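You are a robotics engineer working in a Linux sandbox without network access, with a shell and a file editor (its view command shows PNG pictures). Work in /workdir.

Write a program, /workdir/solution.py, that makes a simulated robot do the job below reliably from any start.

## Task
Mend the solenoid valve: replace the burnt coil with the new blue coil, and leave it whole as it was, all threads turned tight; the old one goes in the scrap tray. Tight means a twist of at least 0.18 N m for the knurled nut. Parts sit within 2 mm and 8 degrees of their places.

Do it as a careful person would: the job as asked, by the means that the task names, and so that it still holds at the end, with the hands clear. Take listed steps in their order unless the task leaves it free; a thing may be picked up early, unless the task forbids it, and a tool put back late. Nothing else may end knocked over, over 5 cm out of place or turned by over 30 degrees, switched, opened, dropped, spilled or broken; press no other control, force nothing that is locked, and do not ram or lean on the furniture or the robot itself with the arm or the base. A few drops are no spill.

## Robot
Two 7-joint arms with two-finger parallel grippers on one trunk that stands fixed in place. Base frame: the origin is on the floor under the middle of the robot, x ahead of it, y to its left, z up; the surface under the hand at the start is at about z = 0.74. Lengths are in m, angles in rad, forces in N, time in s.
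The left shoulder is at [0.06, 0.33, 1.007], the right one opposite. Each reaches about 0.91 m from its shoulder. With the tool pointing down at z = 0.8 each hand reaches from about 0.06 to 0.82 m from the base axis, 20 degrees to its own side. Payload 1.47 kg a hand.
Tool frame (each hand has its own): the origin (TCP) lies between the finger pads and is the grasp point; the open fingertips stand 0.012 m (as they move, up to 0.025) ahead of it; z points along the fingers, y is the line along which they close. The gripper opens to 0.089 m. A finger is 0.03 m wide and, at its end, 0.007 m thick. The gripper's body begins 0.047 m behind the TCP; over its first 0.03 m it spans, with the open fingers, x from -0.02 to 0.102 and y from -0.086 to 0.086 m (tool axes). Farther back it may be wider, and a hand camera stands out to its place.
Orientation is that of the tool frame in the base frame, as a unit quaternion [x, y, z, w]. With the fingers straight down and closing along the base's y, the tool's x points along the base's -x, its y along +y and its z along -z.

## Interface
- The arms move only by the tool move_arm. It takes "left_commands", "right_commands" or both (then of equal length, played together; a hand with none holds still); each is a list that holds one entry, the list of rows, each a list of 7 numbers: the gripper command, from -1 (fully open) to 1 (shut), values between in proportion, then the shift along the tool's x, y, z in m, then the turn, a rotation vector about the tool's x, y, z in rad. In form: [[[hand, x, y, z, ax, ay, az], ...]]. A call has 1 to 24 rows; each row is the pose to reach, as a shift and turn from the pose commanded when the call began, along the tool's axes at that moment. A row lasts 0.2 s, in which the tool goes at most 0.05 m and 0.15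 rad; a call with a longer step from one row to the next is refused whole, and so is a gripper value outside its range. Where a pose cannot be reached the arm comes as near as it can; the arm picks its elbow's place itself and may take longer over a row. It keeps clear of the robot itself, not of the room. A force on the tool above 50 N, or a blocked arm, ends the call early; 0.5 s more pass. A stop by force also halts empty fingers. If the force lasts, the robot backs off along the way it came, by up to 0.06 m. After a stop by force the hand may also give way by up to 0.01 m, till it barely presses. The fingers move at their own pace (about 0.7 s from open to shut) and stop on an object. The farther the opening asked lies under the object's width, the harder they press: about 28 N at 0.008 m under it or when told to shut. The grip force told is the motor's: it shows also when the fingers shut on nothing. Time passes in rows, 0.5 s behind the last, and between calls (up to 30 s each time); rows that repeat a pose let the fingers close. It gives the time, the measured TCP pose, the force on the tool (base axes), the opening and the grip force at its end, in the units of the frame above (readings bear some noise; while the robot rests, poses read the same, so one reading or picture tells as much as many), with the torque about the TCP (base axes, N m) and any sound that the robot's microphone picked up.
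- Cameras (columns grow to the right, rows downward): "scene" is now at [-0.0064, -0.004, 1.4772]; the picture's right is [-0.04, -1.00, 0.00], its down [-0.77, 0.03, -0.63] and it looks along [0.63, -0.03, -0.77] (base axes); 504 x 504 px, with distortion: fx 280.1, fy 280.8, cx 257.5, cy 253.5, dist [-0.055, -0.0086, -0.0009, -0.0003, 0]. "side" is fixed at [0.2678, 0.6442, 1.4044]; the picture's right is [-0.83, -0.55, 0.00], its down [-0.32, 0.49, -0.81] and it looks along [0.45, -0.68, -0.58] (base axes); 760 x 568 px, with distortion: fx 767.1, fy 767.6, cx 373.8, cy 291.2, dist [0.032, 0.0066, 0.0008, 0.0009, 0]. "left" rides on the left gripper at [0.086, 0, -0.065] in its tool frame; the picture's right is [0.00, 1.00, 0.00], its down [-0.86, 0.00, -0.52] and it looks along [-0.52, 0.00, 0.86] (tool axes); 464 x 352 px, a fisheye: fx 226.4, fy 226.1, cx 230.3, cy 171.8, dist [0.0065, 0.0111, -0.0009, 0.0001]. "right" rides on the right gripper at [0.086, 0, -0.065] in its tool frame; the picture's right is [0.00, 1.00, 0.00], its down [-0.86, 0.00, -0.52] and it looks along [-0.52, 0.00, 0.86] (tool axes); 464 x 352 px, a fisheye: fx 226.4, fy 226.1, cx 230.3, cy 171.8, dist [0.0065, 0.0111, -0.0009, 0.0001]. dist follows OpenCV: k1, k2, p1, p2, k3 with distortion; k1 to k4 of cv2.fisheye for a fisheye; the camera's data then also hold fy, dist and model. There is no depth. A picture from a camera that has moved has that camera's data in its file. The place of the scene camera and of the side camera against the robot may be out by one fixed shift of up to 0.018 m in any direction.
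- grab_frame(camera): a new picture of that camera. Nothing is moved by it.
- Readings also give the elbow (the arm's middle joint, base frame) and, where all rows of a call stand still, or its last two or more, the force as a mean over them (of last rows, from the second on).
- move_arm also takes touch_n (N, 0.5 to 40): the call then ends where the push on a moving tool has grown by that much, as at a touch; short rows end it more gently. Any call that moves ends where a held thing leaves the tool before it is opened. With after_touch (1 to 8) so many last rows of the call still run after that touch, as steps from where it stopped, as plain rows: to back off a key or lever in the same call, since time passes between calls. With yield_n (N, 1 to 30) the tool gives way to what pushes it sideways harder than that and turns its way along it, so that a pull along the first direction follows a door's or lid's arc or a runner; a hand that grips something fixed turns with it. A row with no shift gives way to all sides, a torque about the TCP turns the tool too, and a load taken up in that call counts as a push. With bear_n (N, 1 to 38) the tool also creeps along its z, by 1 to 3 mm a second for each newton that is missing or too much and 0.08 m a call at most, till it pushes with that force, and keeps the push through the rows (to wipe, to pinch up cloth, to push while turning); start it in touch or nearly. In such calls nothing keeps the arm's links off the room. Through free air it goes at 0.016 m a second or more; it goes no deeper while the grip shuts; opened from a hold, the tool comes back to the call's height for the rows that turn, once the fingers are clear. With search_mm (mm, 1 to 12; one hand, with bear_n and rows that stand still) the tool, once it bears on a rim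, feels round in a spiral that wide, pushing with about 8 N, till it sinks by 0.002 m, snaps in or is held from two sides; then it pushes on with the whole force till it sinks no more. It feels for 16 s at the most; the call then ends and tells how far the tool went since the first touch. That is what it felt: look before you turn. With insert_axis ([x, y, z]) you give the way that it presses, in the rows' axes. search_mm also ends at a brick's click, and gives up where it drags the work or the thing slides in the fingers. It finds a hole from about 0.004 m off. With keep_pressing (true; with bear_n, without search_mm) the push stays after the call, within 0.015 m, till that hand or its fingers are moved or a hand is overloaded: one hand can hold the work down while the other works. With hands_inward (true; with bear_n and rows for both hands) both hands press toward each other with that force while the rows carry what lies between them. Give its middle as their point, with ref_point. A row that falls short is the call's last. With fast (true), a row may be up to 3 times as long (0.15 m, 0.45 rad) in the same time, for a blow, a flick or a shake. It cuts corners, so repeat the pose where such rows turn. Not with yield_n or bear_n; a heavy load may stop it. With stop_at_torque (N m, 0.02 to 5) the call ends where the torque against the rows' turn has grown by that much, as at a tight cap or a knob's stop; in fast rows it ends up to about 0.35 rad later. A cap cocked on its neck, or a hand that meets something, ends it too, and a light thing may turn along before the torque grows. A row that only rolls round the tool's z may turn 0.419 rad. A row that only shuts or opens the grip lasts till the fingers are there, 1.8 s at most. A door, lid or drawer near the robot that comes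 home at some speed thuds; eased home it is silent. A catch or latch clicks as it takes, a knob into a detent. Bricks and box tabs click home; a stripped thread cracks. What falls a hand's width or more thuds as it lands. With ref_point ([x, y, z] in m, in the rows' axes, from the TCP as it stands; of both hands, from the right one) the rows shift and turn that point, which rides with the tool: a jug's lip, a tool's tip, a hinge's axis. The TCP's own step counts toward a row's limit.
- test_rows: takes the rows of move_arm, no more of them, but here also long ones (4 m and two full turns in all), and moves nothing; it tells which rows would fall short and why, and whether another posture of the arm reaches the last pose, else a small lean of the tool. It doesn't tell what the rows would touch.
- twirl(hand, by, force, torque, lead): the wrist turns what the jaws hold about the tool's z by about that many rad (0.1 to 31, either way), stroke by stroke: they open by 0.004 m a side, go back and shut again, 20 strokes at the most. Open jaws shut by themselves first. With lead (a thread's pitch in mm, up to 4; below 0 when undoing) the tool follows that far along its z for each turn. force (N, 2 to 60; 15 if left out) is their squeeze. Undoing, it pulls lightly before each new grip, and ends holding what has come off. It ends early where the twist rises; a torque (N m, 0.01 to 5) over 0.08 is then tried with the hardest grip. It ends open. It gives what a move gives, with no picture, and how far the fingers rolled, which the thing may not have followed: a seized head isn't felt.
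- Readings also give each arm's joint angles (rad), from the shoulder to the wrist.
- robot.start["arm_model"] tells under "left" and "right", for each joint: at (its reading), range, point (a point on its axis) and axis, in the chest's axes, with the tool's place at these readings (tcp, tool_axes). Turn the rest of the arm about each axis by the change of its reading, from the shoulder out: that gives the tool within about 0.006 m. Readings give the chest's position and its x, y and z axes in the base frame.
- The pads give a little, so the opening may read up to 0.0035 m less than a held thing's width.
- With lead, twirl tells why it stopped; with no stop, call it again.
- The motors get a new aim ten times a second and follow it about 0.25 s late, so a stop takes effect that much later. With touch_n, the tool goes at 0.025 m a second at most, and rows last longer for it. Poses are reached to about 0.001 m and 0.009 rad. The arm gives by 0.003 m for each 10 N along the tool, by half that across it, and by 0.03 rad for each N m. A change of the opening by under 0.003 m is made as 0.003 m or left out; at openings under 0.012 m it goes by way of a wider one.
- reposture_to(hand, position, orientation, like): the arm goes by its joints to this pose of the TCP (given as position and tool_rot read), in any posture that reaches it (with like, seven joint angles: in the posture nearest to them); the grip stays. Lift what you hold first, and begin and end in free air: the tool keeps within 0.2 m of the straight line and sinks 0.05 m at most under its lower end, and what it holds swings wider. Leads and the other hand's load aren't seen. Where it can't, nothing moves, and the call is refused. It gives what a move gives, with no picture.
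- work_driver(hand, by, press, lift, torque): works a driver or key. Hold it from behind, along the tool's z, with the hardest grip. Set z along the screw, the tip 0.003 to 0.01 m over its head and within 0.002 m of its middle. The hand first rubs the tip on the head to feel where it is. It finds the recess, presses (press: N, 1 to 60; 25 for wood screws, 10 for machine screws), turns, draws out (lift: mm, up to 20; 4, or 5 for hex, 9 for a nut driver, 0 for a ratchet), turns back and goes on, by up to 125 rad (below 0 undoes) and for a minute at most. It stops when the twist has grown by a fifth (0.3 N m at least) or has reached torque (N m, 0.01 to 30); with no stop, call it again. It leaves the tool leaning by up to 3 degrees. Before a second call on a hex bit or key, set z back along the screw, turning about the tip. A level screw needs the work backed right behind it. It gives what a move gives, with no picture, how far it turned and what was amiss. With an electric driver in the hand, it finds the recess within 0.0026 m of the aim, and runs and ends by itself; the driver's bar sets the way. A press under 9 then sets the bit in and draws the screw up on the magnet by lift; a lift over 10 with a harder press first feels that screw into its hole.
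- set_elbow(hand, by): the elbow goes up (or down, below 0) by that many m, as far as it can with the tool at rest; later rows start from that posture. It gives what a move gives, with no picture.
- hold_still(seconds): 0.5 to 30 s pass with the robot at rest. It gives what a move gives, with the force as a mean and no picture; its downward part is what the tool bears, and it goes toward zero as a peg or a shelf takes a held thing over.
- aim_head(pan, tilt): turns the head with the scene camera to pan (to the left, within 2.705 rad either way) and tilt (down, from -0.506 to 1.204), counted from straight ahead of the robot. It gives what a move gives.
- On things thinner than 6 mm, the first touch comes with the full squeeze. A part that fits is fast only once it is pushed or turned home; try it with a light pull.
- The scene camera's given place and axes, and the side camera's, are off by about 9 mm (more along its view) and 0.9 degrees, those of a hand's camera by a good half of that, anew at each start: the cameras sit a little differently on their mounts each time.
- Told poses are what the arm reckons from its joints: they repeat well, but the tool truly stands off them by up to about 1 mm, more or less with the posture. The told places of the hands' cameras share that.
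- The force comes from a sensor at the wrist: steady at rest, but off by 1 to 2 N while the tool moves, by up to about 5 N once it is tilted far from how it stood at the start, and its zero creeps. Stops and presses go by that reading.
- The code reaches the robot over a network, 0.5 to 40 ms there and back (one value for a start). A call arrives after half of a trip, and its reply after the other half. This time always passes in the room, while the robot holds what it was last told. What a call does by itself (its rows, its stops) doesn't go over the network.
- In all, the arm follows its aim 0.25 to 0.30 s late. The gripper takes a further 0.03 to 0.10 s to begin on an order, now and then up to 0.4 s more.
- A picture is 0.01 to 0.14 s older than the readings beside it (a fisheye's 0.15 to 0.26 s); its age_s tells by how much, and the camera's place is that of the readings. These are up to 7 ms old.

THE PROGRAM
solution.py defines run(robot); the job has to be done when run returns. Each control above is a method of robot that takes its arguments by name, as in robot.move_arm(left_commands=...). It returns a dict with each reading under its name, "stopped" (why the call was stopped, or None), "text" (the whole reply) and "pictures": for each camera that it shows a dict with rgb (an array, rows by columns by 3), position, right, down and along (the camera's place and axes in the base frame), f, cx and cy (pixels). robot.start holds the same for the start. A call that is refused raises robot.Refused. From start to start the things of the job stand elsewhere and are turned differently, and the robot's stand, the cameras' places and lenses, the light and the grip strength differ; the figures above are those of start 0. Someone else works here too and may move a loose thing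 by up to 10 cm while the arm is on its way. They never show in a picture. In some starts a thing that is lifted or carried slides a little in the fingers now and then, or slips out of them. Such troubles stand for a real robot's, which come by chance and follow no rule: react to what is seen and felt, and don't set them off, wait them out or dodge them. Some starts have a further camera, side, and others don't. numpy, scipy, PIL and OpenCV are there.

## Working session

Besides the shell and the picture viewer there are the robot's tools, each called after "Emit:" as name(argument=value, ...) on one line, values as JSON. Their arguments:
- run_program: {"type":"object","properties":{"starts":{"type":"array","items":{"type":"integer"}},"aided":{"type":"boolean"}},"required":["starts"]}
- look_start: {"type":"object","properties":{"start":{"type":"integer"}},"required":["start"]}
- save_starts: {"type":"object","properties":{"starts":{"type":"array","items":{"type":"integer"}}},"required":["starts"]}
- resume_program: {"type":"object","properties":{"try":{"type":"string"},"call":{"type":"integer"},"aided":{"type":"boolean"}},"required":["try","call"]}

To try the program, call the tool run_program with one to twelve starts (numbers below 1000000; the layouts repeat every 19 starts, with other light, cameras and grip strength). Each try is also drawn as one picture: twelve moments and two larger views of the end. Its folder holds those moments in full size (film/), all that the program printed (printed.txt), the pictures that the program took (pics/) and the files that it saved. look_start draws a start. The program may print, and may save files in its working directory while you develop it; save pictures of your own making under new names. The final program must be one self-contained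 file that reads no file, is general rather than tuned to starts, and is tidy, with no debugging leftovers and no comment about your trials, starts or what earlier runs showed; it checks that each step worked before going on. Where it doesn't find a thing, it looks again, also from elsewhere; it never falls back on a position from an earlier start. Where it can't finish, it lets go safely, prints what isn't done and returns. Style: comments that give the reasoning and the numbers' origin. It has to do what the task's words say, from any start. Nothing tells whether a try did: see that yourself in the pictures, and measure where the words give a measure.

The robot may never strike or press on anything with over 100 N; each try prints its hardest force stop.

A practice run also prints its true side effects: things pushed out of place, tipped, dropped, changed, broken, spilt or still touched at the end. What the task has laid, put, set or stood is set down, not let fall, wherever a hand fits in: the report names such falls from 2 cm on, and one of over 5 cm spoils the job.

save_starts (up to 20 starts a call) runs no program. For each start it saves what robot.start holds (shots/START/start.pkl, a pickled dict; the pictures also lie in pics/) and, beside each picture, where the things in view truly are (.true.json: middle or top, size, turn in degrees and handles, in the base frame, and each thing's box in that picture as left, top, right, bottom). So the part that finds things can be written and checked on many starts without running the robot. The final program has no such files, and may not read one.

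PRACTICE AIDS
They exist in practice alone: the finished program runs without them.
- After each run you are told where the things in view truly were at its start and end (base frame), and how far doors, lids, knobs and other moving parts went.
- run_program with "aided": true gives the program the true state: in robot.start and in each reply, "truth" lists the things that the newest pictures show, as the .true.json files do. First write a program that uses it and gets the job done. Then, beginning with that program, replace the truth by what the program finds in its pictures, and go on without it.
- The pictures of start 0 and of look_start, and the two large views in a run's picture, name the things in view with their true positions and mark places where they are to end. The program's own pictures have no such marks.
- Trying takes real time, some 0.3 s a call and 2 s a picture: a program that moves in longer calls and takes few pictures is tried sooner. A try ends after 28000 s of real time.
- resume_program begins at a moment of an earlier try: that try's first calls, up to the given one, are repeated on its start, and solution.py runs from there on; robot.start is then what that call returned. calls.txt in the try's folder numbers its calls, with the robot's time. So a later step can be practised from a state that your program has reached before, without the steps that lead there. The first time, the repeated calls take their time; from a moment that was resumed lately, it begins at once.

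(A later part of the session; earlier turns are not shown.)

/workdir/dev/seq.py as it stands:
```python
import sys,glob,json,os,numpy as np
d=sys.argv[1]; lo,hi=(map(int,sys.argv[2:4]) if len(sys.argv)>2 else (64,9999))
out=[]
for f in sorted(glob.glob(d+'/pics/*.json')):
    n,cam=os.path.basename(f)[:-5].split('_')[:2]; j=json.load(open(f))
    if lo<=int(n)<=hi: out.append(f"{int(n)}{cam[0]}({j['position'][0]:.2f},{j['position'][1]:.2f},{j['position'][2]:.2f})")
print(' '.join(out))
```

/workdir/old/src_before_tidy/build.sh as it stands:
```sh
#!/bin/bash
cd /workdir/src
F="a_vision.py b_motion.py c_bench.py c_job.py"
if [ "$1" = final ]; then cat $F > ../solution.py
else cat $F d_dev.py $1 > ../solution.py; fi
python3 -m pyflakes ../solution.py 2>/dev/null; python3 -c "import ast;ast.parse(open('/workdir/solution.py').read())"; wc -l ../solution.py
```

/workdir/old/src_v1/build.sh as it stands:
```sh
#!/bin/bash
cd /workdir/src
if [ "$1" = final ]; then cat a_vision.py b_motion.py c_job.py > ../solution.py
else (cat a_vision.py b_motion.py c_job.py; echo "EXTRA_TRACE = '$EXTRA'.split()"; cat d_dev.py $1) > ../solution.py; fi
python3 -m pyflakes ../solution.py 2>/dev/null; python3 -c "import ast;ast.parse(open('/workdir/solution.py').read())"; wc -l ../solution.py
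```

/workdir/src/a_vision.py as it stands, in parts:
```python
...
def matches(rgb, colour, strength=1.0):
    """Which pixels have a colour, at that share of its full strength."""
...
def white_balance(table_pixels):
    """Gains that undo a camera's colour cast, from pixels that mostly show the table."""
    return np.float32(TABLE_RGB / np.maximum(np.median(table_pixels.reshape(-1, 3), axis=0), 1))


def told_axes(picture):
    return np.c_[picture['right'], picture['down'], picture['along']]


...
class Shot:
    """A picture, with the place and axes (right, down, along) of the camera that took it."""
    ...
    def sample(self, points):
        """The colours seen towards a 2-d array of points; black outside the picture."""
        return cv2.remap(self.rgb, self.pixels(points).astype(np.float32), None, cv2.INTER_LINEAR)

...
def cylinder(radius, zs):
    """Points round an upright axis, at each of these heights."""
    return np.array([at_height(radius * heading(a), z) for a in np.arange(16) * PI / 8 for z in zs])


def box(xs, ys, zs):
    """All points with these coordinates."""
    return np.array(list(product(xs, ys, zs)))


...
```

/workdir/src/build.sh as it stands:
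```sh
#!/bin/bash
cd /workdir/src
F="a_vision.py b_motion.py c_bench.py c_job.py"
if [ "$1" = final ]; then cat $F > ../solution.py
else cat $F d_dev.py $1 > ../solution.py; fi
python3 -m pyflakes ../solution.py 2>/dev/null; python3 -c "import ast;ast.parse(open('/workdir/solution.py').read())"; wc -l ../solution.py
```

View /workdir/runs/048_start2040/film.png

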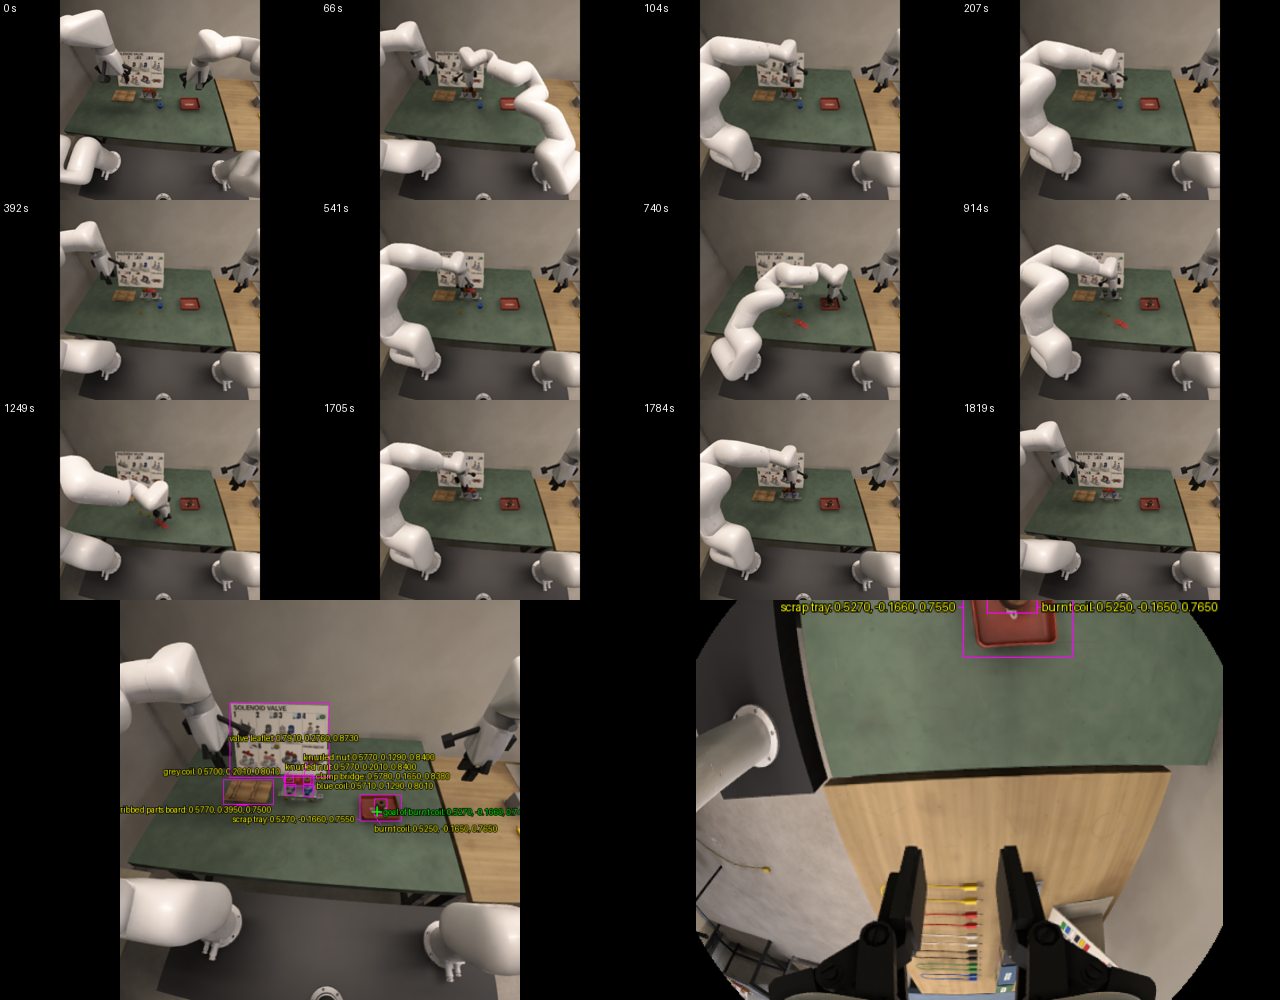

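Emit:
run_program(starts=[2041,2042,2043,2044], aided=true)

```text
start 2041: the program ran to its end; ended at 1332 s after 925 calls; force stops 0; side effects: none; picture: runs/049_start2041/film.png
truly, at the start (base frame, m): grey coil middle [0.62, 0.101, 0.801], turned -90.0 degrees; blue coil middle [0.47, -0.091, 0.761], turned -86.0 degrees; clamp bridge middle [0.627, 0.065, 0.838], turned -90.0 degrees; knurled nut middle [0.627, 0.101, 0.84], turned -90.0 degrees; knurled nut middle [0.627, 0.029, 0.84], turned -90.0 degrees; burnt coil middle [0.62, 0.029, 0.801], turned -90.0 degrees; scrap tray inside top [0.638, -0.23, 0.744], turned -67.0 degrees; ribbed parts board middle [0.627, 0.295, 0.75], turned -90.0 degrees
truly, at the end (base frame, m): grey coil middle [0.62, 0.101, 0.801], turned -90.0 degrees; blue coil middle [0.621, 0.029, 0.801], turned -89.0 degrees; clamp bridge middle [0.627, 0.065, 0.838], turned -90.0 degrees; knurled nut middle [0.627, 0.101, 0.84], turned -41.0 degrees; knurled nut middle [0.627, 0.029, 0.84], turned -22.0 degrees; burnt coil middle [0.634, -0.232, 0.765], turned -105.0 degrees; scrap tray inside top [0.638, -0.23, 0.744], turned -67.0 degrees; ribbed parts board middle [0.627, 0.295, 0.75], turned -90.0 degrees; scrap tray middle [0.638, -0.23, 0.755], turned -67.0 degrees
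Trying again: the new coil does not sit right.
Trying again: the seal ring does not sit right.
Trying again: the bridge does not sit right.
The valve is mended.

start 2042: the program ran to its end; ended at 1397 s after 992 calls; force stops 0; side effects: none; picture: runs/049_start2042/film.png
truly, at the start (base frame, m): grey coil middle [0.62, 0.201, 0.801], turned -90.0 degrees; blue coil middle [0.504, 0.099, 0.761], turned -88.0 degrees; clamp bridge middle [0.627, 0.165, 0.838], turned -90.0 degrees; knurled nut middle [0.627, 0.201, 0.84], turned -90.0 degrees; knurled nut middle [0.627, 0.129, 0.84], turned -90.0 degrees; burnt coil middle [0.62, 0.129, 0.801], turned -90.0 degrees; scrap tray inside top [0.627, -0.179, 0.744], turned -83.0 degrees; scrap tray middle [0.627, -0.179, 0.755], turned -83.0 degrees; ribbed parts board middle [0.627, 0.395, 0.75], turned -90.0 degrees
truly, at the end (base frame, m): grey coil middle [0.62, 0.201, 0.801], turned -90.0 degrees; blue coil middle [0.62, 0.129, 0.801], turned -88.0 degrees; clamp bridge middle [0.627, 0.165, 0.838], turned -90.0 degrees; knurled nut middle [0.627, 0.201, 0.84], turned -54.0 degrees; knurled nut middle [0.627, 0.129, 0.84], turned -53.0 degrees; burnt coil middle [0.624, -0.173, 0.765], turned -120.0 degrees; scrap tray inside top [0.627, -0.179, 0.744], turned -83.0 degrees; ribbed parts board middle [0.627, 0.395, 0.75], turned -90.0 degrees; scrap tray middle [0.627, -0.179, 0.755], turned -83.0 degrees
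Trying again: the new coil does not sit right.
Trying again: the seal ring does not sit right.
Trying again: the bridge does not sit right.
The valve is mended.

start 2043: the program ran to its end; ended at 1388 s after 1003 calls; force stops 0; side effects: none; picture: runs/049_start2043/film.png
truly, at the start (base frame, m): grey coil middle [0.57, 0.151, 0.801], turned -90.0 degrees; blue coil middle [0.643, 0.084, 0.761], turned -20.0 degrees; clamp bridge middle [0.577, 0.115, 0.838], turned -90.0 degrees; knurled nut middle [0.577, 0.151, 0.84], turned -90.0 degrees; knurled nut middle [0.577, 0.079, 0.84], turned -90.0 degrees; burnt coil middle [0.57, 0.079, 0.801], turned -90.0 degrees; scrap tray inside top [0.606, -0.179, 0.744], turned 144.0 degrees; scrap tray middle [0.606, -0.179, 0.755], turned 144.0 degrees
truly, at the end (base frame, m): grey coil middle [0.57, 0.151, 0.801], turned -90.0 degrees; blue coil middle [0.57, 0.079, 0.801], turned -90.0 degrees; clamp bridge middle [0.577, 0.116, 0.838], turned -90.0 degrees; knurled nut middle [0.577, 0.151, 0.84], turned -35.0 degrees; knurled nut middle [0.577, 0.079, 0.84], turned 84.0 degrees; burnt coil middle [0.599, -0.18, 0.765], turned -120.0 degrees; scrap tray inside top [0.606, -0.179, 0.744], turned 144.0 degrees; ribbed parts board middle [0.577, 0.345, 0.75], turned -90.0 degrees; scrap tray middle [0.606, -0.179, 0.755], turned 144.0 degrees
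Trying again: the new coil does not sit right.
Trying again: the seal ring does not sit right.
Trying again: the bridge does not sit right.
Trying again: the nut slipped out of the fingers.
The valve is mended.

start 2044: the program ran to its end; ended at 1346 s after 951 calls; force stops 0; side effects: none; picture: runs/049_start2044/film.png
truly, at the start (base frame, m): grey coil middle [0.67, 0.151, 0.801], turned -90.0 degrees; blue coil middle [0.523, 0.003, 0.761], turned 133.0 degrees; clamp bridge middle [0.677, 0.115, 0.838], turned -90.0 degrees; knurled nut middle [0.677, 0.151, 0.84], turned -90.0 degrees; knurled nut middle [0.677, 0.079, 0.84], turned -90.0 degrees; burnt coil middle [0.67, 0.079, 0.801], turned -90.0 degrees; scrap tray inside top [0.572, -0.163, 0.744], turned -55.0 degrees; scrap tray middle [0.572, -0.163, 0.755], turned -55.0 degrees
truly, at the end (base frame, m): grey coil middle [0.67, 0.151, 0.801], turned -90.0 degrees; blue coil middle [0.67, 0.079, 0.801], turned -91.0 degrees; clamp bridge middle [0.678, 0.115, 0.838], turned -90.0 degrees; knurled nut middle [0.677, 0.151, 0.84], turned -115.0 degrees; knurled nut middle [0.677, 0.079, 0.84], turned -37.0 degrees; burnt coil middle [0.565, -0.167, 0.765], turned -99.0 degrees; scrap tray inside top [0.572, -0.163, 0.744], turned -55.0 degrees; scrap tray middle [0.572, -0.163, 0.755], turned -55.0 degrees; ribbed parts board middle [0.677, 0.345, 0.75], turned -90.0 degrees
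Trying again: the new coil does not sit right.
Trying again: the seal ring does not sit right.
Trying again: the bridge does not sit right.
The valve is mended.
```

```bash
cd /workdir; grep -B6 -E "slipped" runs/049_start2043/dev.txt | cut -c1-170 | tail -8; src/build.sh final; python3 dev/lint.py | grep -v "self$"; cp solution.py old/final_050.py
```

```text
    m brass pic 619 at [0.4198 0.1792 0.7409] -> 0.87 0.52 [-0.3  0.3] 0
    ATTACH nut [-0.3 -0.  27.8] yaw 0 w 0.0276 f 27.9
    [619 t838] rise 0.0150 12
     -> False [0.4194 0.1799 0.7834] F [ 0.4 -0.4 -1.3] q2 0.326
   -> (L 1.0472 0.0000 [0.     0.     0.0278] 0.0280 0.0340) 
  STOP 621 stopped in row 7 (left hand): the held thing left the tool; the commanded pose is now the measured one [0.4917, 0.133, 0.8715]
  !! Mishap the nut slipped out of the fingers
1644 ../solution.py
long []
```

Emit:
run_program(starts=[3015,3022,3023,3024,3025,3026,3027,3028,3029,3030,3031,3032])

```text
start 3015: the program ran to its end; ended at 1144 s after 812 calls; force stops 0; side effects: none; picture: runs/050_start3015/film.png
truly, at the start (base frame, m): grey coil middle [0.62, 0.251, 0.801], turned -90.0 degrees; blue coil middle [0.689, 0.129, 0.761], turned 160.0 degrees; clamp bridge middle [0.627, 0.215, 0.838], turned -90.0 degrees; knurled nut middle [0.627, 0.251, 0.84], turned -90.0 degrees; knurled nut middle [0.627, 0.179, 0.84], turned -90.0 degrees; burnt coil middle [0.62, 0.179, 0.801], turned -90.0 degrees; scrap tray inside top [0.584, -0.07, 0.744], turned -52.0 degrees; ribbed parts board middle [0.627, 0.445, 0.75], turned -90.0 degrees; scrap tray middle [0.584, -0.07, 0.755], turned -52.0 degrees
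truly, at the end (base frame, m): grey coil middle [0.62, 0.251, 0.801], turned -90.0 degrees; blue coil middle [0.62, 0.179, 0.801], turned -91.0 degrees; clamp bridge middle [0.627, 0.215, 0.838], turned -90.0 degrees; knurled nut middle [0.627, 0.251, 0.84], turned -51.0 degrees; knurled nut middle [0.627, 0.179, 0.84], turned -33.0 degrees; burnt coil middle [0.565, -0.075, 0.765], turned -120.0 degrees; scrap tray inside top [0.584, -0.07, 0.744], turned -52.0 degrees; ribbed parts board middle [0.627, 0.445, 0.75], turned -90.0 degrees; scrap tray middle [0.584, -0.07, 0.755], turned -52.0 degrees
The valve is mended.

start 3022: the program ran to its end; ended at 1190 s after 841 calls; force stops 0; side effects: none; picture: runs/050_start3022/film.png
truly, at the start (base frame, m): grey coil middle [0.62, 0.201, 0.801], turned -90.0 degrees; blue coil middle [0.687, 0.003, 0.761], turned -109.0 degrees; clamp bridge middle [0.627, 0.165, 0.838], turned -90.0 degrees; knurled nut middle [0.627, 0.201, 0.84], turned -90.0 degrees; knurled nut middle [0.627, 0.129, 0.84], turned -90.0 degrees; burnt coil middle [0.62, 0.129, 0.801], turned -90.0 degrees; scrap tray inside top [0.561, -0.16, 0.744], turned -82.0 degrees; scrap tray middle [0.561, -0.16, 0.755], turned -82.0 degrees
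truly, at the end (base frame, m): grey coil middle [0.62, 0.201, 0.801], turned -90.0 degrees; blue coil middle [0.62, 0.129, 0.801], turned -91.0 degrees; clamp bridge middle [0.627, 0.165, 0.838], turned -91.0 degrees; knurled nut middle [0.627, 0.201, 0.84], turned -52.0 degrees; knurled nut middle [0.627, 0.129, 0.84], turned -37.0 degrees; burnt coil middle [0.559, -0.168, 0.765], turned -120.0 degrees; scrap tray inside top [0.561, -0.16, 0.744], turned -82.0 degrees; ribbed parts board middle [0.627, 0.395, 0.75], turned -90.0 degrees; scrap tray middle [0.561, -0.16, 0.755], turned -82.0 degrees
The valve is mended.

start 3023: the program ran to its end; ended at 1212 s after 849 calls; force stops 0; side effects: none; picture: runs/050_start3023/film.png
truly, at the start (base frame, m): grey coil middle [0.67, 0.051, 0.801], turned -90.0 degrees; blue coil middle [0.701, -0.168, 0.761], turned 50.0 degrees; clamp bridge middle [0.677, 0.015, 0.838], turned -90.0 degrees; knurled nut middle [0.677, 0.051, 0.84], turned -90.0 degrees; knurled nut middle [0.677, -0.021, 0.84], turned -90.0 degrees; burnt coil middle [0.67, -0.021, 0.801], turned -90.0 degrees; scrap tray inside top [0.568, -0.242, 0.744], turned -89.0 degrees; scrap tray middle [0.568, -0.242, 0.755], turned -89.0 degrees; ribbed parts board middle [0.677, 0.245, 0.75], turned -90.0 degrees
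truly, at the end (base frame, m): grey coil middle [0.67, 0.051, 0.801], turned -90.0 degrees; blue coil middle [0.67, -0.021, 0.801], turned -89.0 degrees; clamp bridge middle [0.677, 0.015, 0.838], turned -91.0 degrees; knurled nut middle [0.677, 0.051, 0.84], turned -35.0 degrees; knurled nut middle [0.677, -0.021, 0.84], turned -94.0 degrees; burnt coil middle [0.566, -0.237, 0.765], turned -90.0 degrees; scrap tray inside top [0.59, -0.241, 0.744], turned -88.0 degrees; scrap tray middle [0.59, -0.241, 0.755], turned -88.0 degrees; ribbed parts board middle [0.677, 0.245, 0.75], turned -90.0 degrees
Trying again: the seal ring slipped out of the fingers.
The valve is mended.

start 3024: the program ran to its end; ended at 1333 s after 916 calls; force stops 0; side effects: none; picture: runs/050_start3024/film.png
truly, at the start (base frame, m): grey coil middle [0.57, 0.101, 0.801], turned -90.0 degrees; blue coil middle [0.447, 0.031, 0.761], turned 175.0 degrees; clamp bridge middle [0.577, 0.065, 0.838], turned -90.0 degrees; knurled nut middle [0.577, 0.101, 0.84], turned -90.0 degrees; knurled nut middle [0.577, 0.029, 0.84], turned -90.0 degrees; burnt coil middle [0.57, 0.029, 0.801], turned -90.0 degrees; scrap tray inside top [0.58, -0.215, 0.744], turned -97.0 degrees; scrap tray middle [0.58, -0.215, 0.755], turned -97.0 degrees; ribbed parts board middle [0.577, 0.295, 0.75], turned -90.0 degrees
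truly, at the end (base frame, m): grey coil middle [0.57, 0.101, 0.801], turned -90.0 degrees; blue coil middle [0.57, 0.029, 0.801], turned -91.0 degrees; clamp bridge middle [0.577, 0.065, 0.838], turned -90.0 degrees; knurled nut middle [0.577, 0.101, 0.84], turned -41.0 degrees; knurled nut middle [0.577, 0.029, 0.84], turned -20.0 degrees; burnt coil middle [0.579, -0.216, 0.765], turned -131.0 degrees; scrap tray inside top [0.58, -0.217, 0.744], turned -96.0 degrees; ribbed parts board middle [0.577, 0.295, 0.75], turned -90.0 degrees; scrap tray middle [0.58, -0.217, 0.755], turned -96.0 degrees
Trying again: the burnt coil slipped out of the fingers.
The valve is mended.

start 3025: the program ran to its end; ended at 1137 s after 811 calls; force stops 0; side effects: none; picture: runs/050_start3025/film.png
truly, at the start (base frame, m): grey coil middle [0.62, 0.201, 0.801], turned -90.0 degrees; blue coil middle [0.728, 0.176, 0.761], turned 154.0 degrees; clamp bridge middle [0.627, 0.165, 0.838], turned -90.0 degrees; knurled nut middle [0.627, 0.201, 0.84], turned -90.0 degrees; knurled nut middle [0.627, 0.129, 0.84], turned -90.0 degrees; burnt coil middle [0.62, 0.129, 0.801], turned -90.0 degrees; scrap tray inside top [0.547, -0.047, 0.744], turned -64.0 degrees; scrap tray middle [0.547, -0.047, 0.755], turned -64.0 degrees; ribbed parts board middle [0.627, 0.395, 0.75], turned -90.0 degrees
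truly, at the end (base frame, m): grey coil middle [0.62, 0.201, 0.801], turned -90.0 degrees; blue coil middle [0.621, 0.128, 0.801], turned -90.0 degrees; clamp bridge middle [0.627, 0.165, 0.838], turned -89.0 degrees; knurled nut middle [0.627, 0.201, 0.84], turned -53.0 degrees; knurled nut middle [0.627, 0.129, 0.84], turned -34.0 degrees; burnt coil middle [0.542, -0.048, 0.765], turned -120.0 degrees; scrap tray inside top [0.547, -0.047, 0.744], turned -64.0 degrees; ribbed parts board middle [0.627, 0.395, 0.75], turned -90.0 degrees; scrap tray middle [0.547, -0.047, 0.755], turned -64.0 degrees
The valve is mended.

start 3026: the program ran to its end; ended at 1128 s after 817 calls; force stops 0; side effects: none; picture: runs/050_start3026/film.png
truly, at the start (base frame, m): grey coil middle [0.62, 0.201, 0.801], turned -90.0 degrees; blue coil middle [0.595, -0.007, 0.761], turned -45.0 degrees; clamp bridge middle [0.627, 0.165, 0.838], turned -90.0 degrees; knurled nut middle [0.627, 0.201, 0.84], turned -90.0 degrees; knurled nut middle [0.627, 0.129, 0.84], turned -90.0 degrees; burnt coil middle [0.62, 0.129, 0.801], turned -90.0 degrees; scrap tray inside top [0.429, -0.004, 0.744], turned 30.0 degrees; scrap tray middle [0.429, -0.004, 0.755], turned 30.0 degrees; ribbed parts board middle [0.627, 0.395, 0.75], turned -90.0 degrees
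truly, at the end (base frame, m): grey coil middle [0.62, 0.201, 0.801], turned -90.0 degrees; blue coil middle [0.621, 0.129, 0.801], turned -91.0 degrees; clamp bridge middle [0.627, 0.165, 0.838], turned -90.0 degrees; knurled nut middle [0.627, 0.201, 0.84], turned -41.0 degrees; knurled nut middle [0.627, 0.129, 0.84], turned -33.0 degrees; burnt coil middle [0.429, 0.002, 0.765], turned -120.0 degrees; scrap tray inside top [0.429, -0.004, 0.744], turned 30.0 degrees; ribbed parts board middle [0.627, 0.395, 0.75], turned -90.0 degrees
The valve is mended.

start 3027: the program ran to its end; ended at 1201 s after 859 calls; force stops 0; side effects: none; picture: runs/050_start3027/film.png
truly, at the start (base frame, m): grey coil middle [0.67, 0.251, 0.801], turned -90.0 degrees; blue coil middle [0.765, 0.158, 0.761], turned 64.0 degrees; clamp bridge middle [0.677, 0.215, 0.838], turned -90.0 degrees; knurled nut middle [0.677, 0.251, 0.84], turned -90.0 degrees; knurled nut middle [0.677, 0.179, 0.84], turned -90.0 degrees; burnt coil middle [0.67, 0.179, 0.801], turned -90.0 degrees; scrap tray inside top [0.619, -0.003, 0.744], turned -88.0 degrees; scrap tray middle [0.619, -0.003, 0.755], turned -88.0 degrees; ribbed parts board middle [0.677, 0.445, 0.75], turned -90.0 degrees
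truly, at the end (base frame, m): grey coil middle [0.67, 0.251, 0.801], turned -90.0 degrees; blue coil middle [0.671, 0.179, 0.801], turned -91.0 degrees; clamp bridge middle [0.677, 0.215, 0.838], turned -91.0 degrees; knurled nut middle [0.677, 0.251, 0.84], turned -56.0 degrees; knurled nut middle [0.677, 0.179, 0.84], turned 42.0 degrees; burnt coil middle [0.615, -0.002, 0.765], turned -105.0 degrees; scrap tray inside top [0.619, -0.003, 0.744], turned -88.0 degrees; ribbed parts board middle [0.677, 0.445, 0.75], turned -90.0 degrees
Trying again: the bridge slipped out of the fingers.
The valve is mended.

start 3028: the program ran to its end; ended at 1123 s after 830 calls; force stops 0; side effects: none; picture: runs/050_start3028/film.png
truly, at the start (base frame, m): grey coil middle [0.57, 0.201, 0.801], turned -90.0 degrees; blue coil middle [0.492, 0.072, 0.761], turned 110.0 degrees; clamp bridge middle [0.577, 0.165, 0.838], turned -90.0 degrees; knurled nut middle [0.577, 0.201, 0.84], turned -90.0 degrees; knurled nut middle [0.577, 0.129, 0.84], turned -90.0 degrees; burnt coil middle [0.57, 0.129, 0.801], turned -90.0 degrees; scrap tray inside top [0.527, -0.166, 0.744], turned -86.0 degrees; scrap tray middle [0.527, -0.166, 0.755], turned -86.0 degrees; ribbed parts board middle [0.577, 0.395, 0.75], turned -90.0 degrees; valve leaflet middle [0.791, 0.276, 0.873], turned -90.0 degrees
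truly, at the end (base frame, m): grey coil middle [0.57, 0.201, 0.801], turned -90.0 degrees; blue coil middle [0.57, 0.128, 0.801], turned -90.0 degrees; clamp bridge middle [0.578, 0.165, 0.838], turned -90.0 degrees; knurled nut middle [0.577, 0.201, 0.84], turned -46.0 degrees; knurled nut middle [0.577, 0.129, 0.84], turned -35.0 degrees; burnt coil middle [0.524, -0.172, 0.765], turned -120.0 degrees; scrap tray inside top [0.527, -0.166, 0.744], turned -86.0 degrees; ribbed parts board middle [0.577, 0.395, 0.75], turned -90.0 degrees; scrap tray middle [0.527, -0.166, 0.755], turned -86.0 degrees; valve leaflet middle [0.791, 0.276, 0.873], turned -90.0 degrees
The valve is mended.

start 3029: the program ran to its end; ended at 1168 s after 797 calls; force stops 0; side effects: none; picture: runs/050_start3029/film.png
truly, at the start (base frame, m): grey coil middle [0.62, 0.101, 0.801], turned -90.0 degrees; blue coil middle [0.47, -0.091, 0.761], turned -86.0 degrees; clamp bridge middle [0.627, 0.065, 0.838], turned -90.0 degrees; knurled nut middle [0.627, 0.101, 0.84], turned -90.0 degrees; knurled nut middle [0.627, 0.029, 0.84], turned -90.0 degrees; burnt coil middle [0.62, 0.029, 0.801], turned -90.0 degrees; scrap tray inside top [0.638, -0.23, 0.744], turned -67.0 degrees
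truly, at the end (base frame, m): grey coil middle [0.62, 0.101, 0.801], turned -90.0 degrees; blue coil middle [0.62, 0.029, 0.801], turned -91.0 degrees; clamp bridge middle [0.628, 0.065, 0.838], turned -90.0 degrees; knurled nut middle [0.627, 0.101, 0.84], turned 36.0 degrees; knurled nut middle [0.627, 0.029, 0.84], turned -18.0 degrees; burnt coil middle [0.634, -0.225, 0.765], turned -105.0 degrees; scrap tray inside top [0.638, -0.23, 0.744], turned -67.0 degrees; ribbed parts board middle [0.627, 0.295, 0.75], turned -90.0 degrees; scrap tray middle [0.638, -0.23, 0.755], turned -67.0 degrees
The valve is mended.

start 3030: the program ran to its end; ended at 888 s after 622 calls; force stops 0; side effects: none; picture: runs/050_start3030/film.png
truly, at the start (base frame, m): grey coil middle [0.62, 0.201, 0.801], turned -90.0 degrees; blue coil middle [0.504, 0.099, 0.761], turned -88.0 degrees; clamp bridge middle [0.627, 0.165, 0.838], turned -90.0 degrees; knurled nut middle [0.627, 0.201, 0.84], turned -90.0 degrees; knurled nut middle [0.627, 0.129, 0.84], turned -90.0 degrees; burnt coil middle [0.62, 0.129, 0.801], turned -90.0 degrees; scrap tray inside top [0.627, -0.179, 0.744], turned -83.0 degrees; ribbed parts board middle [0.627, 0.395, 0.75], turned -90.0 degrees
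truly, at the end (base frame, m): grey coil middle [0.62, 0.201, 0.801], turned -90.0 degrees; blue coil middle [0.504, 0.099, 0.761], turned -88.0 degrees; seal ring middle [0.627, 0.201, 0.824], turned -90.0 degrees; seal ring middle [0.499, 0.341, 0.742], turned -72.0 degrees; clamp bridge middle [0.37, 0.111, 0.751], turned -109.0 degrees; knurled nut middle [0.459, 0.281, 0.748], turned -77.0 degrees; knurled nut middle [0.459, 0.212, 0.748], turned -81.0 degrees; burnt coil middle [0.445, 0.003, 0.761], turned -90.0 degrees; scrap tray inside top [0.627, -0.179, 0.744], turned -83.0 degrees; ribbed parts board middle [0.627, 0.395, 0.75], turned -90.0 degrees; scrap tray middle [0.627, -0.179, 0.755], turned -83.0 degrees
Trying again: the burnt coil is not where it was left.
Trying again: the burnt coil is not where it was left.
Trying again: the burnt coil is not where it was left.
Stopped, because the burnt coil was not found. Not done: put the burnt coil in the scrap tray; fit the new coil; fit the seal ring; fit the bridge; screw on the first nut; screw on the second nut; tighten the first nut; tighten the second nut.

start 3031: the program ran to its end; ended at 1115 s after 807 calls; force stops 0; side effects: none; picture: runs/050_start3031/film.png
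truly, at the start (base frame, m): grey coil middle [0.57, 0.151, 0.801], turned -90.0 degrees; blue coil middle [0.643, 0.084, 0.761], turned -20.0 degrees; clamp bridge middle [0.577, 0.115, 0.838], turned -90.0 degrees; knurled nut middle [0.577, 0.151, 0.84], turned -90.0 degrees; knurled nut middle [0.577, 0.079, 0.84], turned -90.0 degrees; burnt coil middle [0.57, 0.079, 0.801], turned -90.0 degrees; scrap tray inside top [0.606, -0.18, 0.744], turned 144.0 degrees; scrap tray middle [0.606, -0.18, 0.755], turned 144.0 degrees
truly, at the end (base frame, m): grey coil middle [0.57, 0.151, 0.801], turned -90.0 degrees; blue coil middle [0.57, 0.079, 0.801], turned -89.0 degrees; clamp bridge middle [0.577, 0.115, 0.838], turned -90.0 degrees; knurled nut middle [0.577, 0.151, 0.84], turned -41.0 degrees; knurled nut middle [0.577, 0.079, 0.84], turned -35.0 degrees; burnt coil middle [0.605, -0.177, 0.765], turned -120.0 degrees; scrap tray inside top [0.606, -0.18, 0.744], turned 144.0 degrees; ribbed parts board middle [0.577, 0.345, 0.75], turned -90.0 degrees; scrap tray middle [0.606, -0.18, 0.755], turned 144.0 degrees
The valve is mended.

start 3032: the program ran to its end; ended at 2049 s after 1443 calls; force stops 0; side effects: none; picture: runs/050_start3032/film.png
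truly, at the start (base frame, m): grey coil middle [0.67, 0.151, 0.801], turned -90.0 degrees; blue coil middle [0.523, 0.003, 0.761], turned 133.0 degrees; clamp bridge middle [0.677, 0.115, 0.838], turned -90.0 degrees; knurled nut middle [0.677, 0.151, 0.84], turned -90.0 degrees; knurled nut middle [0.677, 0.079, 0.84], turned -90.0 degrees; burnt coil middle [0.67, 0.079, 0.801], turned -90.0 degrees; scrap tray inside top [0.572, -0.163, 0.744], turned -55.0 degrees; scrap tray middle [0.572, -0.163, 0.755], turned -55.0 degrees
truly, at the end (base frame, m): grey coil middle [0.67, 0.151, 0.801], turned -90.0 degrees; blue coil middle [0.67, 0.079, 0.801], turned -89.0 degrees; clamp bridge middle [0.677, 0.116, 0.838], turned -90.0 degrees; knurled nut middle [0.677, 0.151, 0.84], turned -39.0 degrees; knurled nut middle [0.677, 0.079, 0.84], turned 77.0 degrees; burnt coil middle [0.567, -0.16, 0.765], turned -119.0 degrees; scrap tray inside top [0.572, -0.163, 0.744], turned -55.0 degrees; scrap tray middle [0.572, -0.163, 0.755], turned -55.0 degrees; ribbed parts board middle [0.677, 0.345, 0.75], turned -90.0 degrees
Trying again: the nut slipped out of the fingers.
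Trying again: the bridge slipped out of the fingers.
Trying again: the seal ring slipped out of the fingers.
Trying again: the seal ring is not where it was left.
Trying again: the seal ring is not where it was left.
Trying again: the bridge slipped out of the fingers.
Trying again: the nut slipped out of the fingers.
The valve is mended.
```

```bash
cd /workdir; python3 dev/seq.py runs/050_start3030 380 520; echo; python3 dev/seq.py runs/050_start3032 560 1000 | cut -c1-2600; echo;  python3 dev/seq.py runs/050_start3024 370 520
```

```text
429l(0.44,-0.02,0.96) 436r(0.62,-0.15,1.02) 441l(0.35,-0.03,1.02) 444l(0.47,-0.10,1.03) 447l(0.56,0.00,1.02) 451l(0.46,0.11,1.02) 454l(0.60,0.20,1.03) 457l(0.72,0.14,1.03) 460l(0.67,0.00,1.02) 463l(0.53,0.04,1.03) 466l(0.36,-0.02,0.92) 469l(0.48,-0.10,0.92) 472l(0.57,0.01,0.92) 476l(0.47,0.11,0.92) 480l(0.44,-0.02,0.97) 487r(0.63,-0.15,1.02) 493l(0.35,-0.02,1.02) 496l(0.47,-0.10,1.02) 499l(0.56,0.01,1.03) 502l(0.46,0.11,1.02) 505l(0.60,0.20,1.02) 508l(0.72,0.14,1.03) 511l(0.67,0.00,1.03) 514l(0.53,0.04,1.02) 517l(0.36,-0.02,0.92)

1000r(0.44,-0.10,0.87) 584l(0.56,-0.19,1.02) 587l(0.50,-0.02,0.96) 592l(0.52,0.09,0.89) 606l(0.52,0.09,0.85) 611l(0.62,0.01,0.97) 621l(0.62,0.02,0.92) 624l(0.45,0.19,0.96) 628l(0.44,0.13,0.85) 642l(0.44,0.13,0.83) 651r(0.57,-0.14,1.02) 656l(0.55,0.05,1.02) 659l(0.68,0.01,1.02) 662l(0.73,0.14,1.02) 665l(0.61,0.21,1.02) 668l(0.58,0.26,0.91) 672l(0.70,0.20,0.96) 675l(0.66,0.06,0.96) 678l(0.52,0.09,0.96) 681l(0.59,0.13,0.96) 685l(0.69,0.11,0.87) 698l(0.69,0.11,0.84) 709l(0.61,0.13,0.96) 712l(0.37,0.12,0.96) 718r(0.30,0.11,0.87) 731r(0.31,0.11,0.83) 742l(0.38,0.12,0.96) 749r(0.57,-0.14,1.02) 754l(0.29,0.10,1.02) 757l(0.42,0.05,1.02) 760l(0.49,0.17,1.02) 763l(0.38,0.26,1.02) 766l(0.60,0.21,1.02) 769l(0.72,0.14,1.02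) 772l(0.67,0.01,1.02) 776l(0.53,0.04,1.02) 781r(0.54,-0.13,1.02) 784r(0.68,-0.11,1.02) 787r(0.71,-0.25,1.02) 790r(0.58,-0.30,1.02) 793r(0.43,-0.34,0.91) 796r(0.56,-0.29,0.91) 799r(0.53,-0.15,0.91) 802r(0.39,-0.17,0.91) 807l(0.45,-0.25,0.96) 814r(0.41,-0.17,0.87) 827r(0.41,-0.17,0.84) 837l(0.45,-0.25,0.96) 840l(0.40,0.13,0.96) 846r(0.35,0.19,0.87) 860r(0.35,0.19,0.84) 870l(0.42,0.11,0.96) 877r(0.57,-0.14,1.02) 882l(0.33,0.09,1.02) 885l(0.46,0.03,1.02) 888l(0.53,0.16,1.02) 891l(0.41,0.24,1.02) 895l(0.60,0.20,1.02) 898l(0.72,0.14,1.02) 901l(0.67,0.01,1.02) 904l(0.53,0.04,1.02) 909r(0.54,-0.13,1.02) 912r(0.68,-0.11,1.02) 915r(0.71,-0.25,1.02) 918r(0.58,-0.30,1.02) 921r(0.43,-0.34,0.91) 924r(0.56,-0.30,0.91) 927r(0.53,-0.16,0.91) 930r(0.39,-0.17,0.91) 935l(0.45,-0.26,0.96) 942r(0.43,-0.16,0.87) 954r(0.43,-0.16,0.83) 961r(0.57,-0.14,1.02) 964r(0.33,-0.11,1.02) 967r(0.46,-0.07,1.02) 970r(0.52,-0.20,1.02) 973r(0.40,-0.27,1.02) 976r(0.40,-0.29,0.92) 979r(0.53,-0.22,0.92) 982r(0.48,-0.09,0.92) 985r(0.34,-0.13,0.92) 991l(0.45,-0.26,0.96) 994l(0.49,-0.21,0.96)

429r(0.57,-0.20,1.02) 432r(0.49,-0.09,1.02) 435r(0.63,-0.06,1.02) 438r(0.68,-0.19,1.02) 441r(0.55,-0.25,1.02) 444r(0.57,-0.20,0.94) 448r(0.69,-0.13,0.93) 451r(0.63,0.00,0.93) 454r(0.50,-0.04,0.93) 479r(0.33,-0.03,1.02) 483r(0.45,0.04,1.02) 486r(0.53,-0.08,1.02) 489r(0.43,-0.17,1.03) 492r(0.43,-0.17,0.93) 495r(0.54,-0.07,0.93) 498r(0.45,0.05,0.93) 501r(0.33,-0.02,0.93) 507l(0.42,-0.08,0.96) 513r(0.39,0.01,0.89)
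```

```bash
cd /workdir; cat > /tmp/d.py <<'E'
import sys,glob,json,cv2,numpy as np
sys.path.insert(0,'/workdir'); import solution as S
def load(d,n):
    f=[f for f in glob.glob(f'/workdir/runs/{d}/pics/*.png') if int(f.split('/')[-1].split('_')[0])==n][0]
    j=json.load(open(f[:-3]+'json')); j['rgb']=cv2.imread(f)[...,::-1].copy(); cam=f.split('_')[-1][:-4]
    first=sorted(glob.glob(f'/workdir/runs/{d}/pics/0*_{cam}.png'))[1]
    gain=S.white_balance(cv2.imread(first)[...,::-1][20:150,60:-60])
    return S.Shot(j,gain,j['position'],S.told_axes(j))
if __name__=='__main__':
    T=[]
    for a in sys.argv[1:]:
        d,*ns=a.split(':')
        for n in ns:
            im=np.ascontiguousarray(np.clip(load(d,int(n)).rgb,0,255).astype(np.uint8)[0:270,70:400,::-1]); cv2.putText(im,d[-4:]+':'+n,(4,16),0,.5,(0,255,255),1); T.append(im)
    while len(T)%4: T.append(T[0]*0)
    cv2.imwrite('/tmp/s1.png',np.vstack([np.hstack(T[i:i+4]) for i in range(0,len(T),4)]))
E
python3 /tmp/d.py 050_start3030:429:441:466:472 050_start3032:731:742:860:870
```

```text
(no output)
```

View /tmp/s1.png

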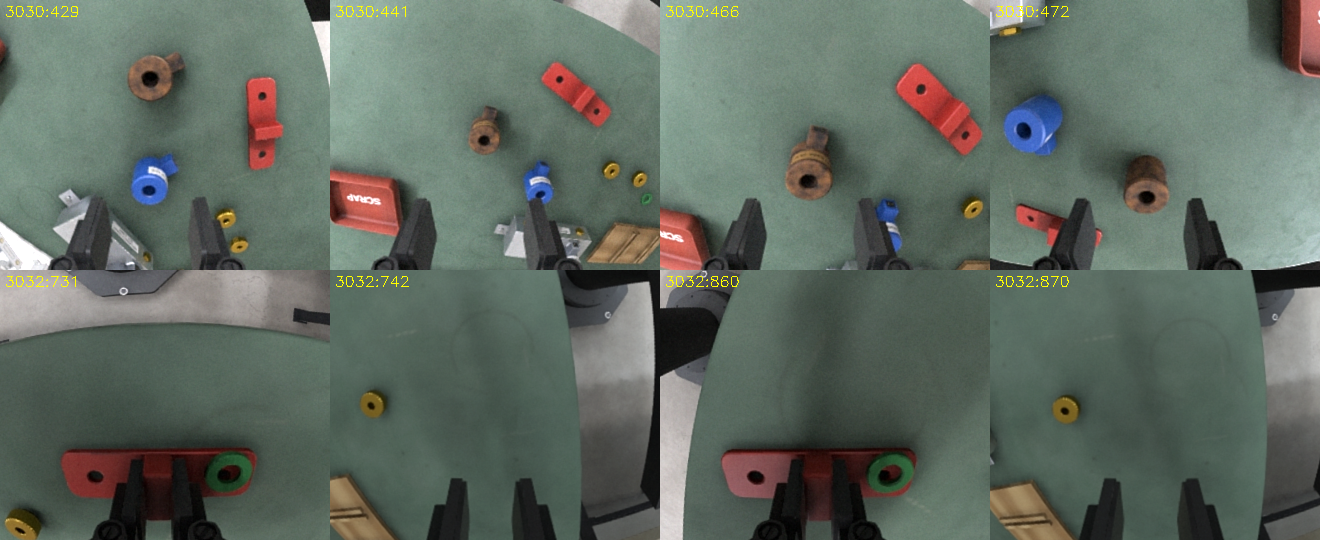

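```bash
cd /workdir; cat > /tmp/f.py <<'E'
import sys,glob,pickle,numpy as np
sys.path[:0]=['/workdir','/tmp']; import solution as S
from d import load
def level(sh):
    r=sh.rgb[::4,::4]; t=r[...,1][S.matches(r,'table')]
    return np.percentile(t,[50,75]),len(t)/r[...,1].size
def top(sh,foot):
    p=foot+S.cylinder(0.013,[0.042]); return np.percentile(sh.sample(p[None])[0][:,1],[50,85])
for n in 429,441,444,447,451,466,469,472,476:
    sh=load('050_start3030',n); l,_=level(sh); t=top(sh,np.array([.4515,.003,.74])); print(n,l.round(),t.round(),(t/l[0]).round(2),(t/l[1]).round(2))
R=[];L=[];W=[]
for f in sorted(glob.glob('/workdir/runs/0[34]*/shots.pkl')):
    try: K=pickle.load(open(f,'rb'))
    except Exception: continue
    done=set()
    for s in K:
        if s['n'] in done or (s['colour']!='brown' and s['n']%5): continue
        sh=S.Shot(s['lens'],np.float32(s['gain']),s['position'],s['axes']); l,share=level(sh)
        L.append((*l,share))
        if s['colour']=='brown' and s['result']: R.append(top(sh,s['result'][0])[1]/l); done.add(s['n'])
        for x in s['truth'] or []:
            if 'board' in x['name']:
                rgb=sh.sample(np.array(x['centre'])+S.box(np.linspace(-.03,.03,9),np.linspace(-.05,.05,9),[0])[None])[0]
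                ok=np.log((rgb[:,0]+1)/(rgb[:,2]+1))>0.25
                if ok.mean()>.7: W.append((*(np.median(rgb[ok,1])/l),np.median(np.log(rgb[ok,0]/rgb[ok,1])),np.median(np.log(rgb[ok,2]/rgb[ok,1]))))
q=[0,5,50,95,100]
print('table level',np.percentile(L,q,axis=0).T.round(2)); print('coil',np.percentile(R,q,axis=0).T.round(2)); print('wood',len(W),np.percentile(W,q,axis=0).T.round(2))
E
timeout 500 python3 /tmp/f.py
```

```text
429 [129. 141.] [63. 99.] [0.49 0.76] [0.45 0.7 ]
441 [136. 158.] [79. 95.] [0.58 0.7 ] [0.5 0.6]
444 [135. 145.] [ 92. 103.] [0.68 0.76] [0.64 0.71]
447 [127. 143.] [ 94. 111.] [0.74 0.87] [0.66 0.77]
451 [140. 155.] [112. 140.] [0.8 1. ] [0.72 0.9 ]
466 [135. 151.] [ 84. 106.] [0.62 0.78] [0.55 0.7 ]
469 [120. 126.] [90. 99.] [0.75 0.83] [0.71 0.79]
472 [134. 147.] [101. 129.] [0.75 0.96] [0.69 0.88]
476 [139. 155.] [118. 157.] [0.85 1.13] [0.76 1.01]
table level [[3.8630e+01 8.5440e+01 1.0061e+02 1.2262e+02 2.0833e+02]
 [8.3720e+01 9.3950e+01 1.1099e+02 1.4620e+02 2.7361e+02]
 [8.0000e-02 4.6000e-01 5.9000e-01 7.8000e-01 8.6000e-01]]
coil [[0.38 0.41 0.62 0.76 0.79]
 [0.34 0.37 0.56 0.69 0.7 ]]
wood 686 [[0.73 0.89 1.06 1.32 3.49]
 [0.55 0.77 0.97 1.19 1.47]
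 [0.01 0.13 0.21 0.24 0.24]
 [ nan  nan  nan  nan  nan]]/tmp/f.py:25: RuntimeWarning: divide by zero encountered in log
  if ok.mean()>.7: W.append((*(np.median(rgb[ok,1])/l),np.median(np.log(rgb[ok,0]/rgb[ok,1])),np.median(np.log(rgb[ok,2]/rgb[ok,1]))))
/tmp/f.py:25: RuntimeWarning: divide by zero encountered in divide
  if ok.mean()>.7: W.append((*(np.median(rgb[ok,1])/l),np.median(np.log(rgb[ok,0]/rgb[ok,1])),np.median(np.log(rgb[ok,2]/rgb[ok,1]))))
/tmp/f.py:25: RuntimeWarning: invalid value encountered in divide
  if ok.mean()>.7: W.append((*(np.median(rgb[ok,1])/l),np.median(np.log(rgb[ok,0]/rgb[ok,1])),np.median(np.log(rgb[ok,2]/rgb[ok,1]))))
```

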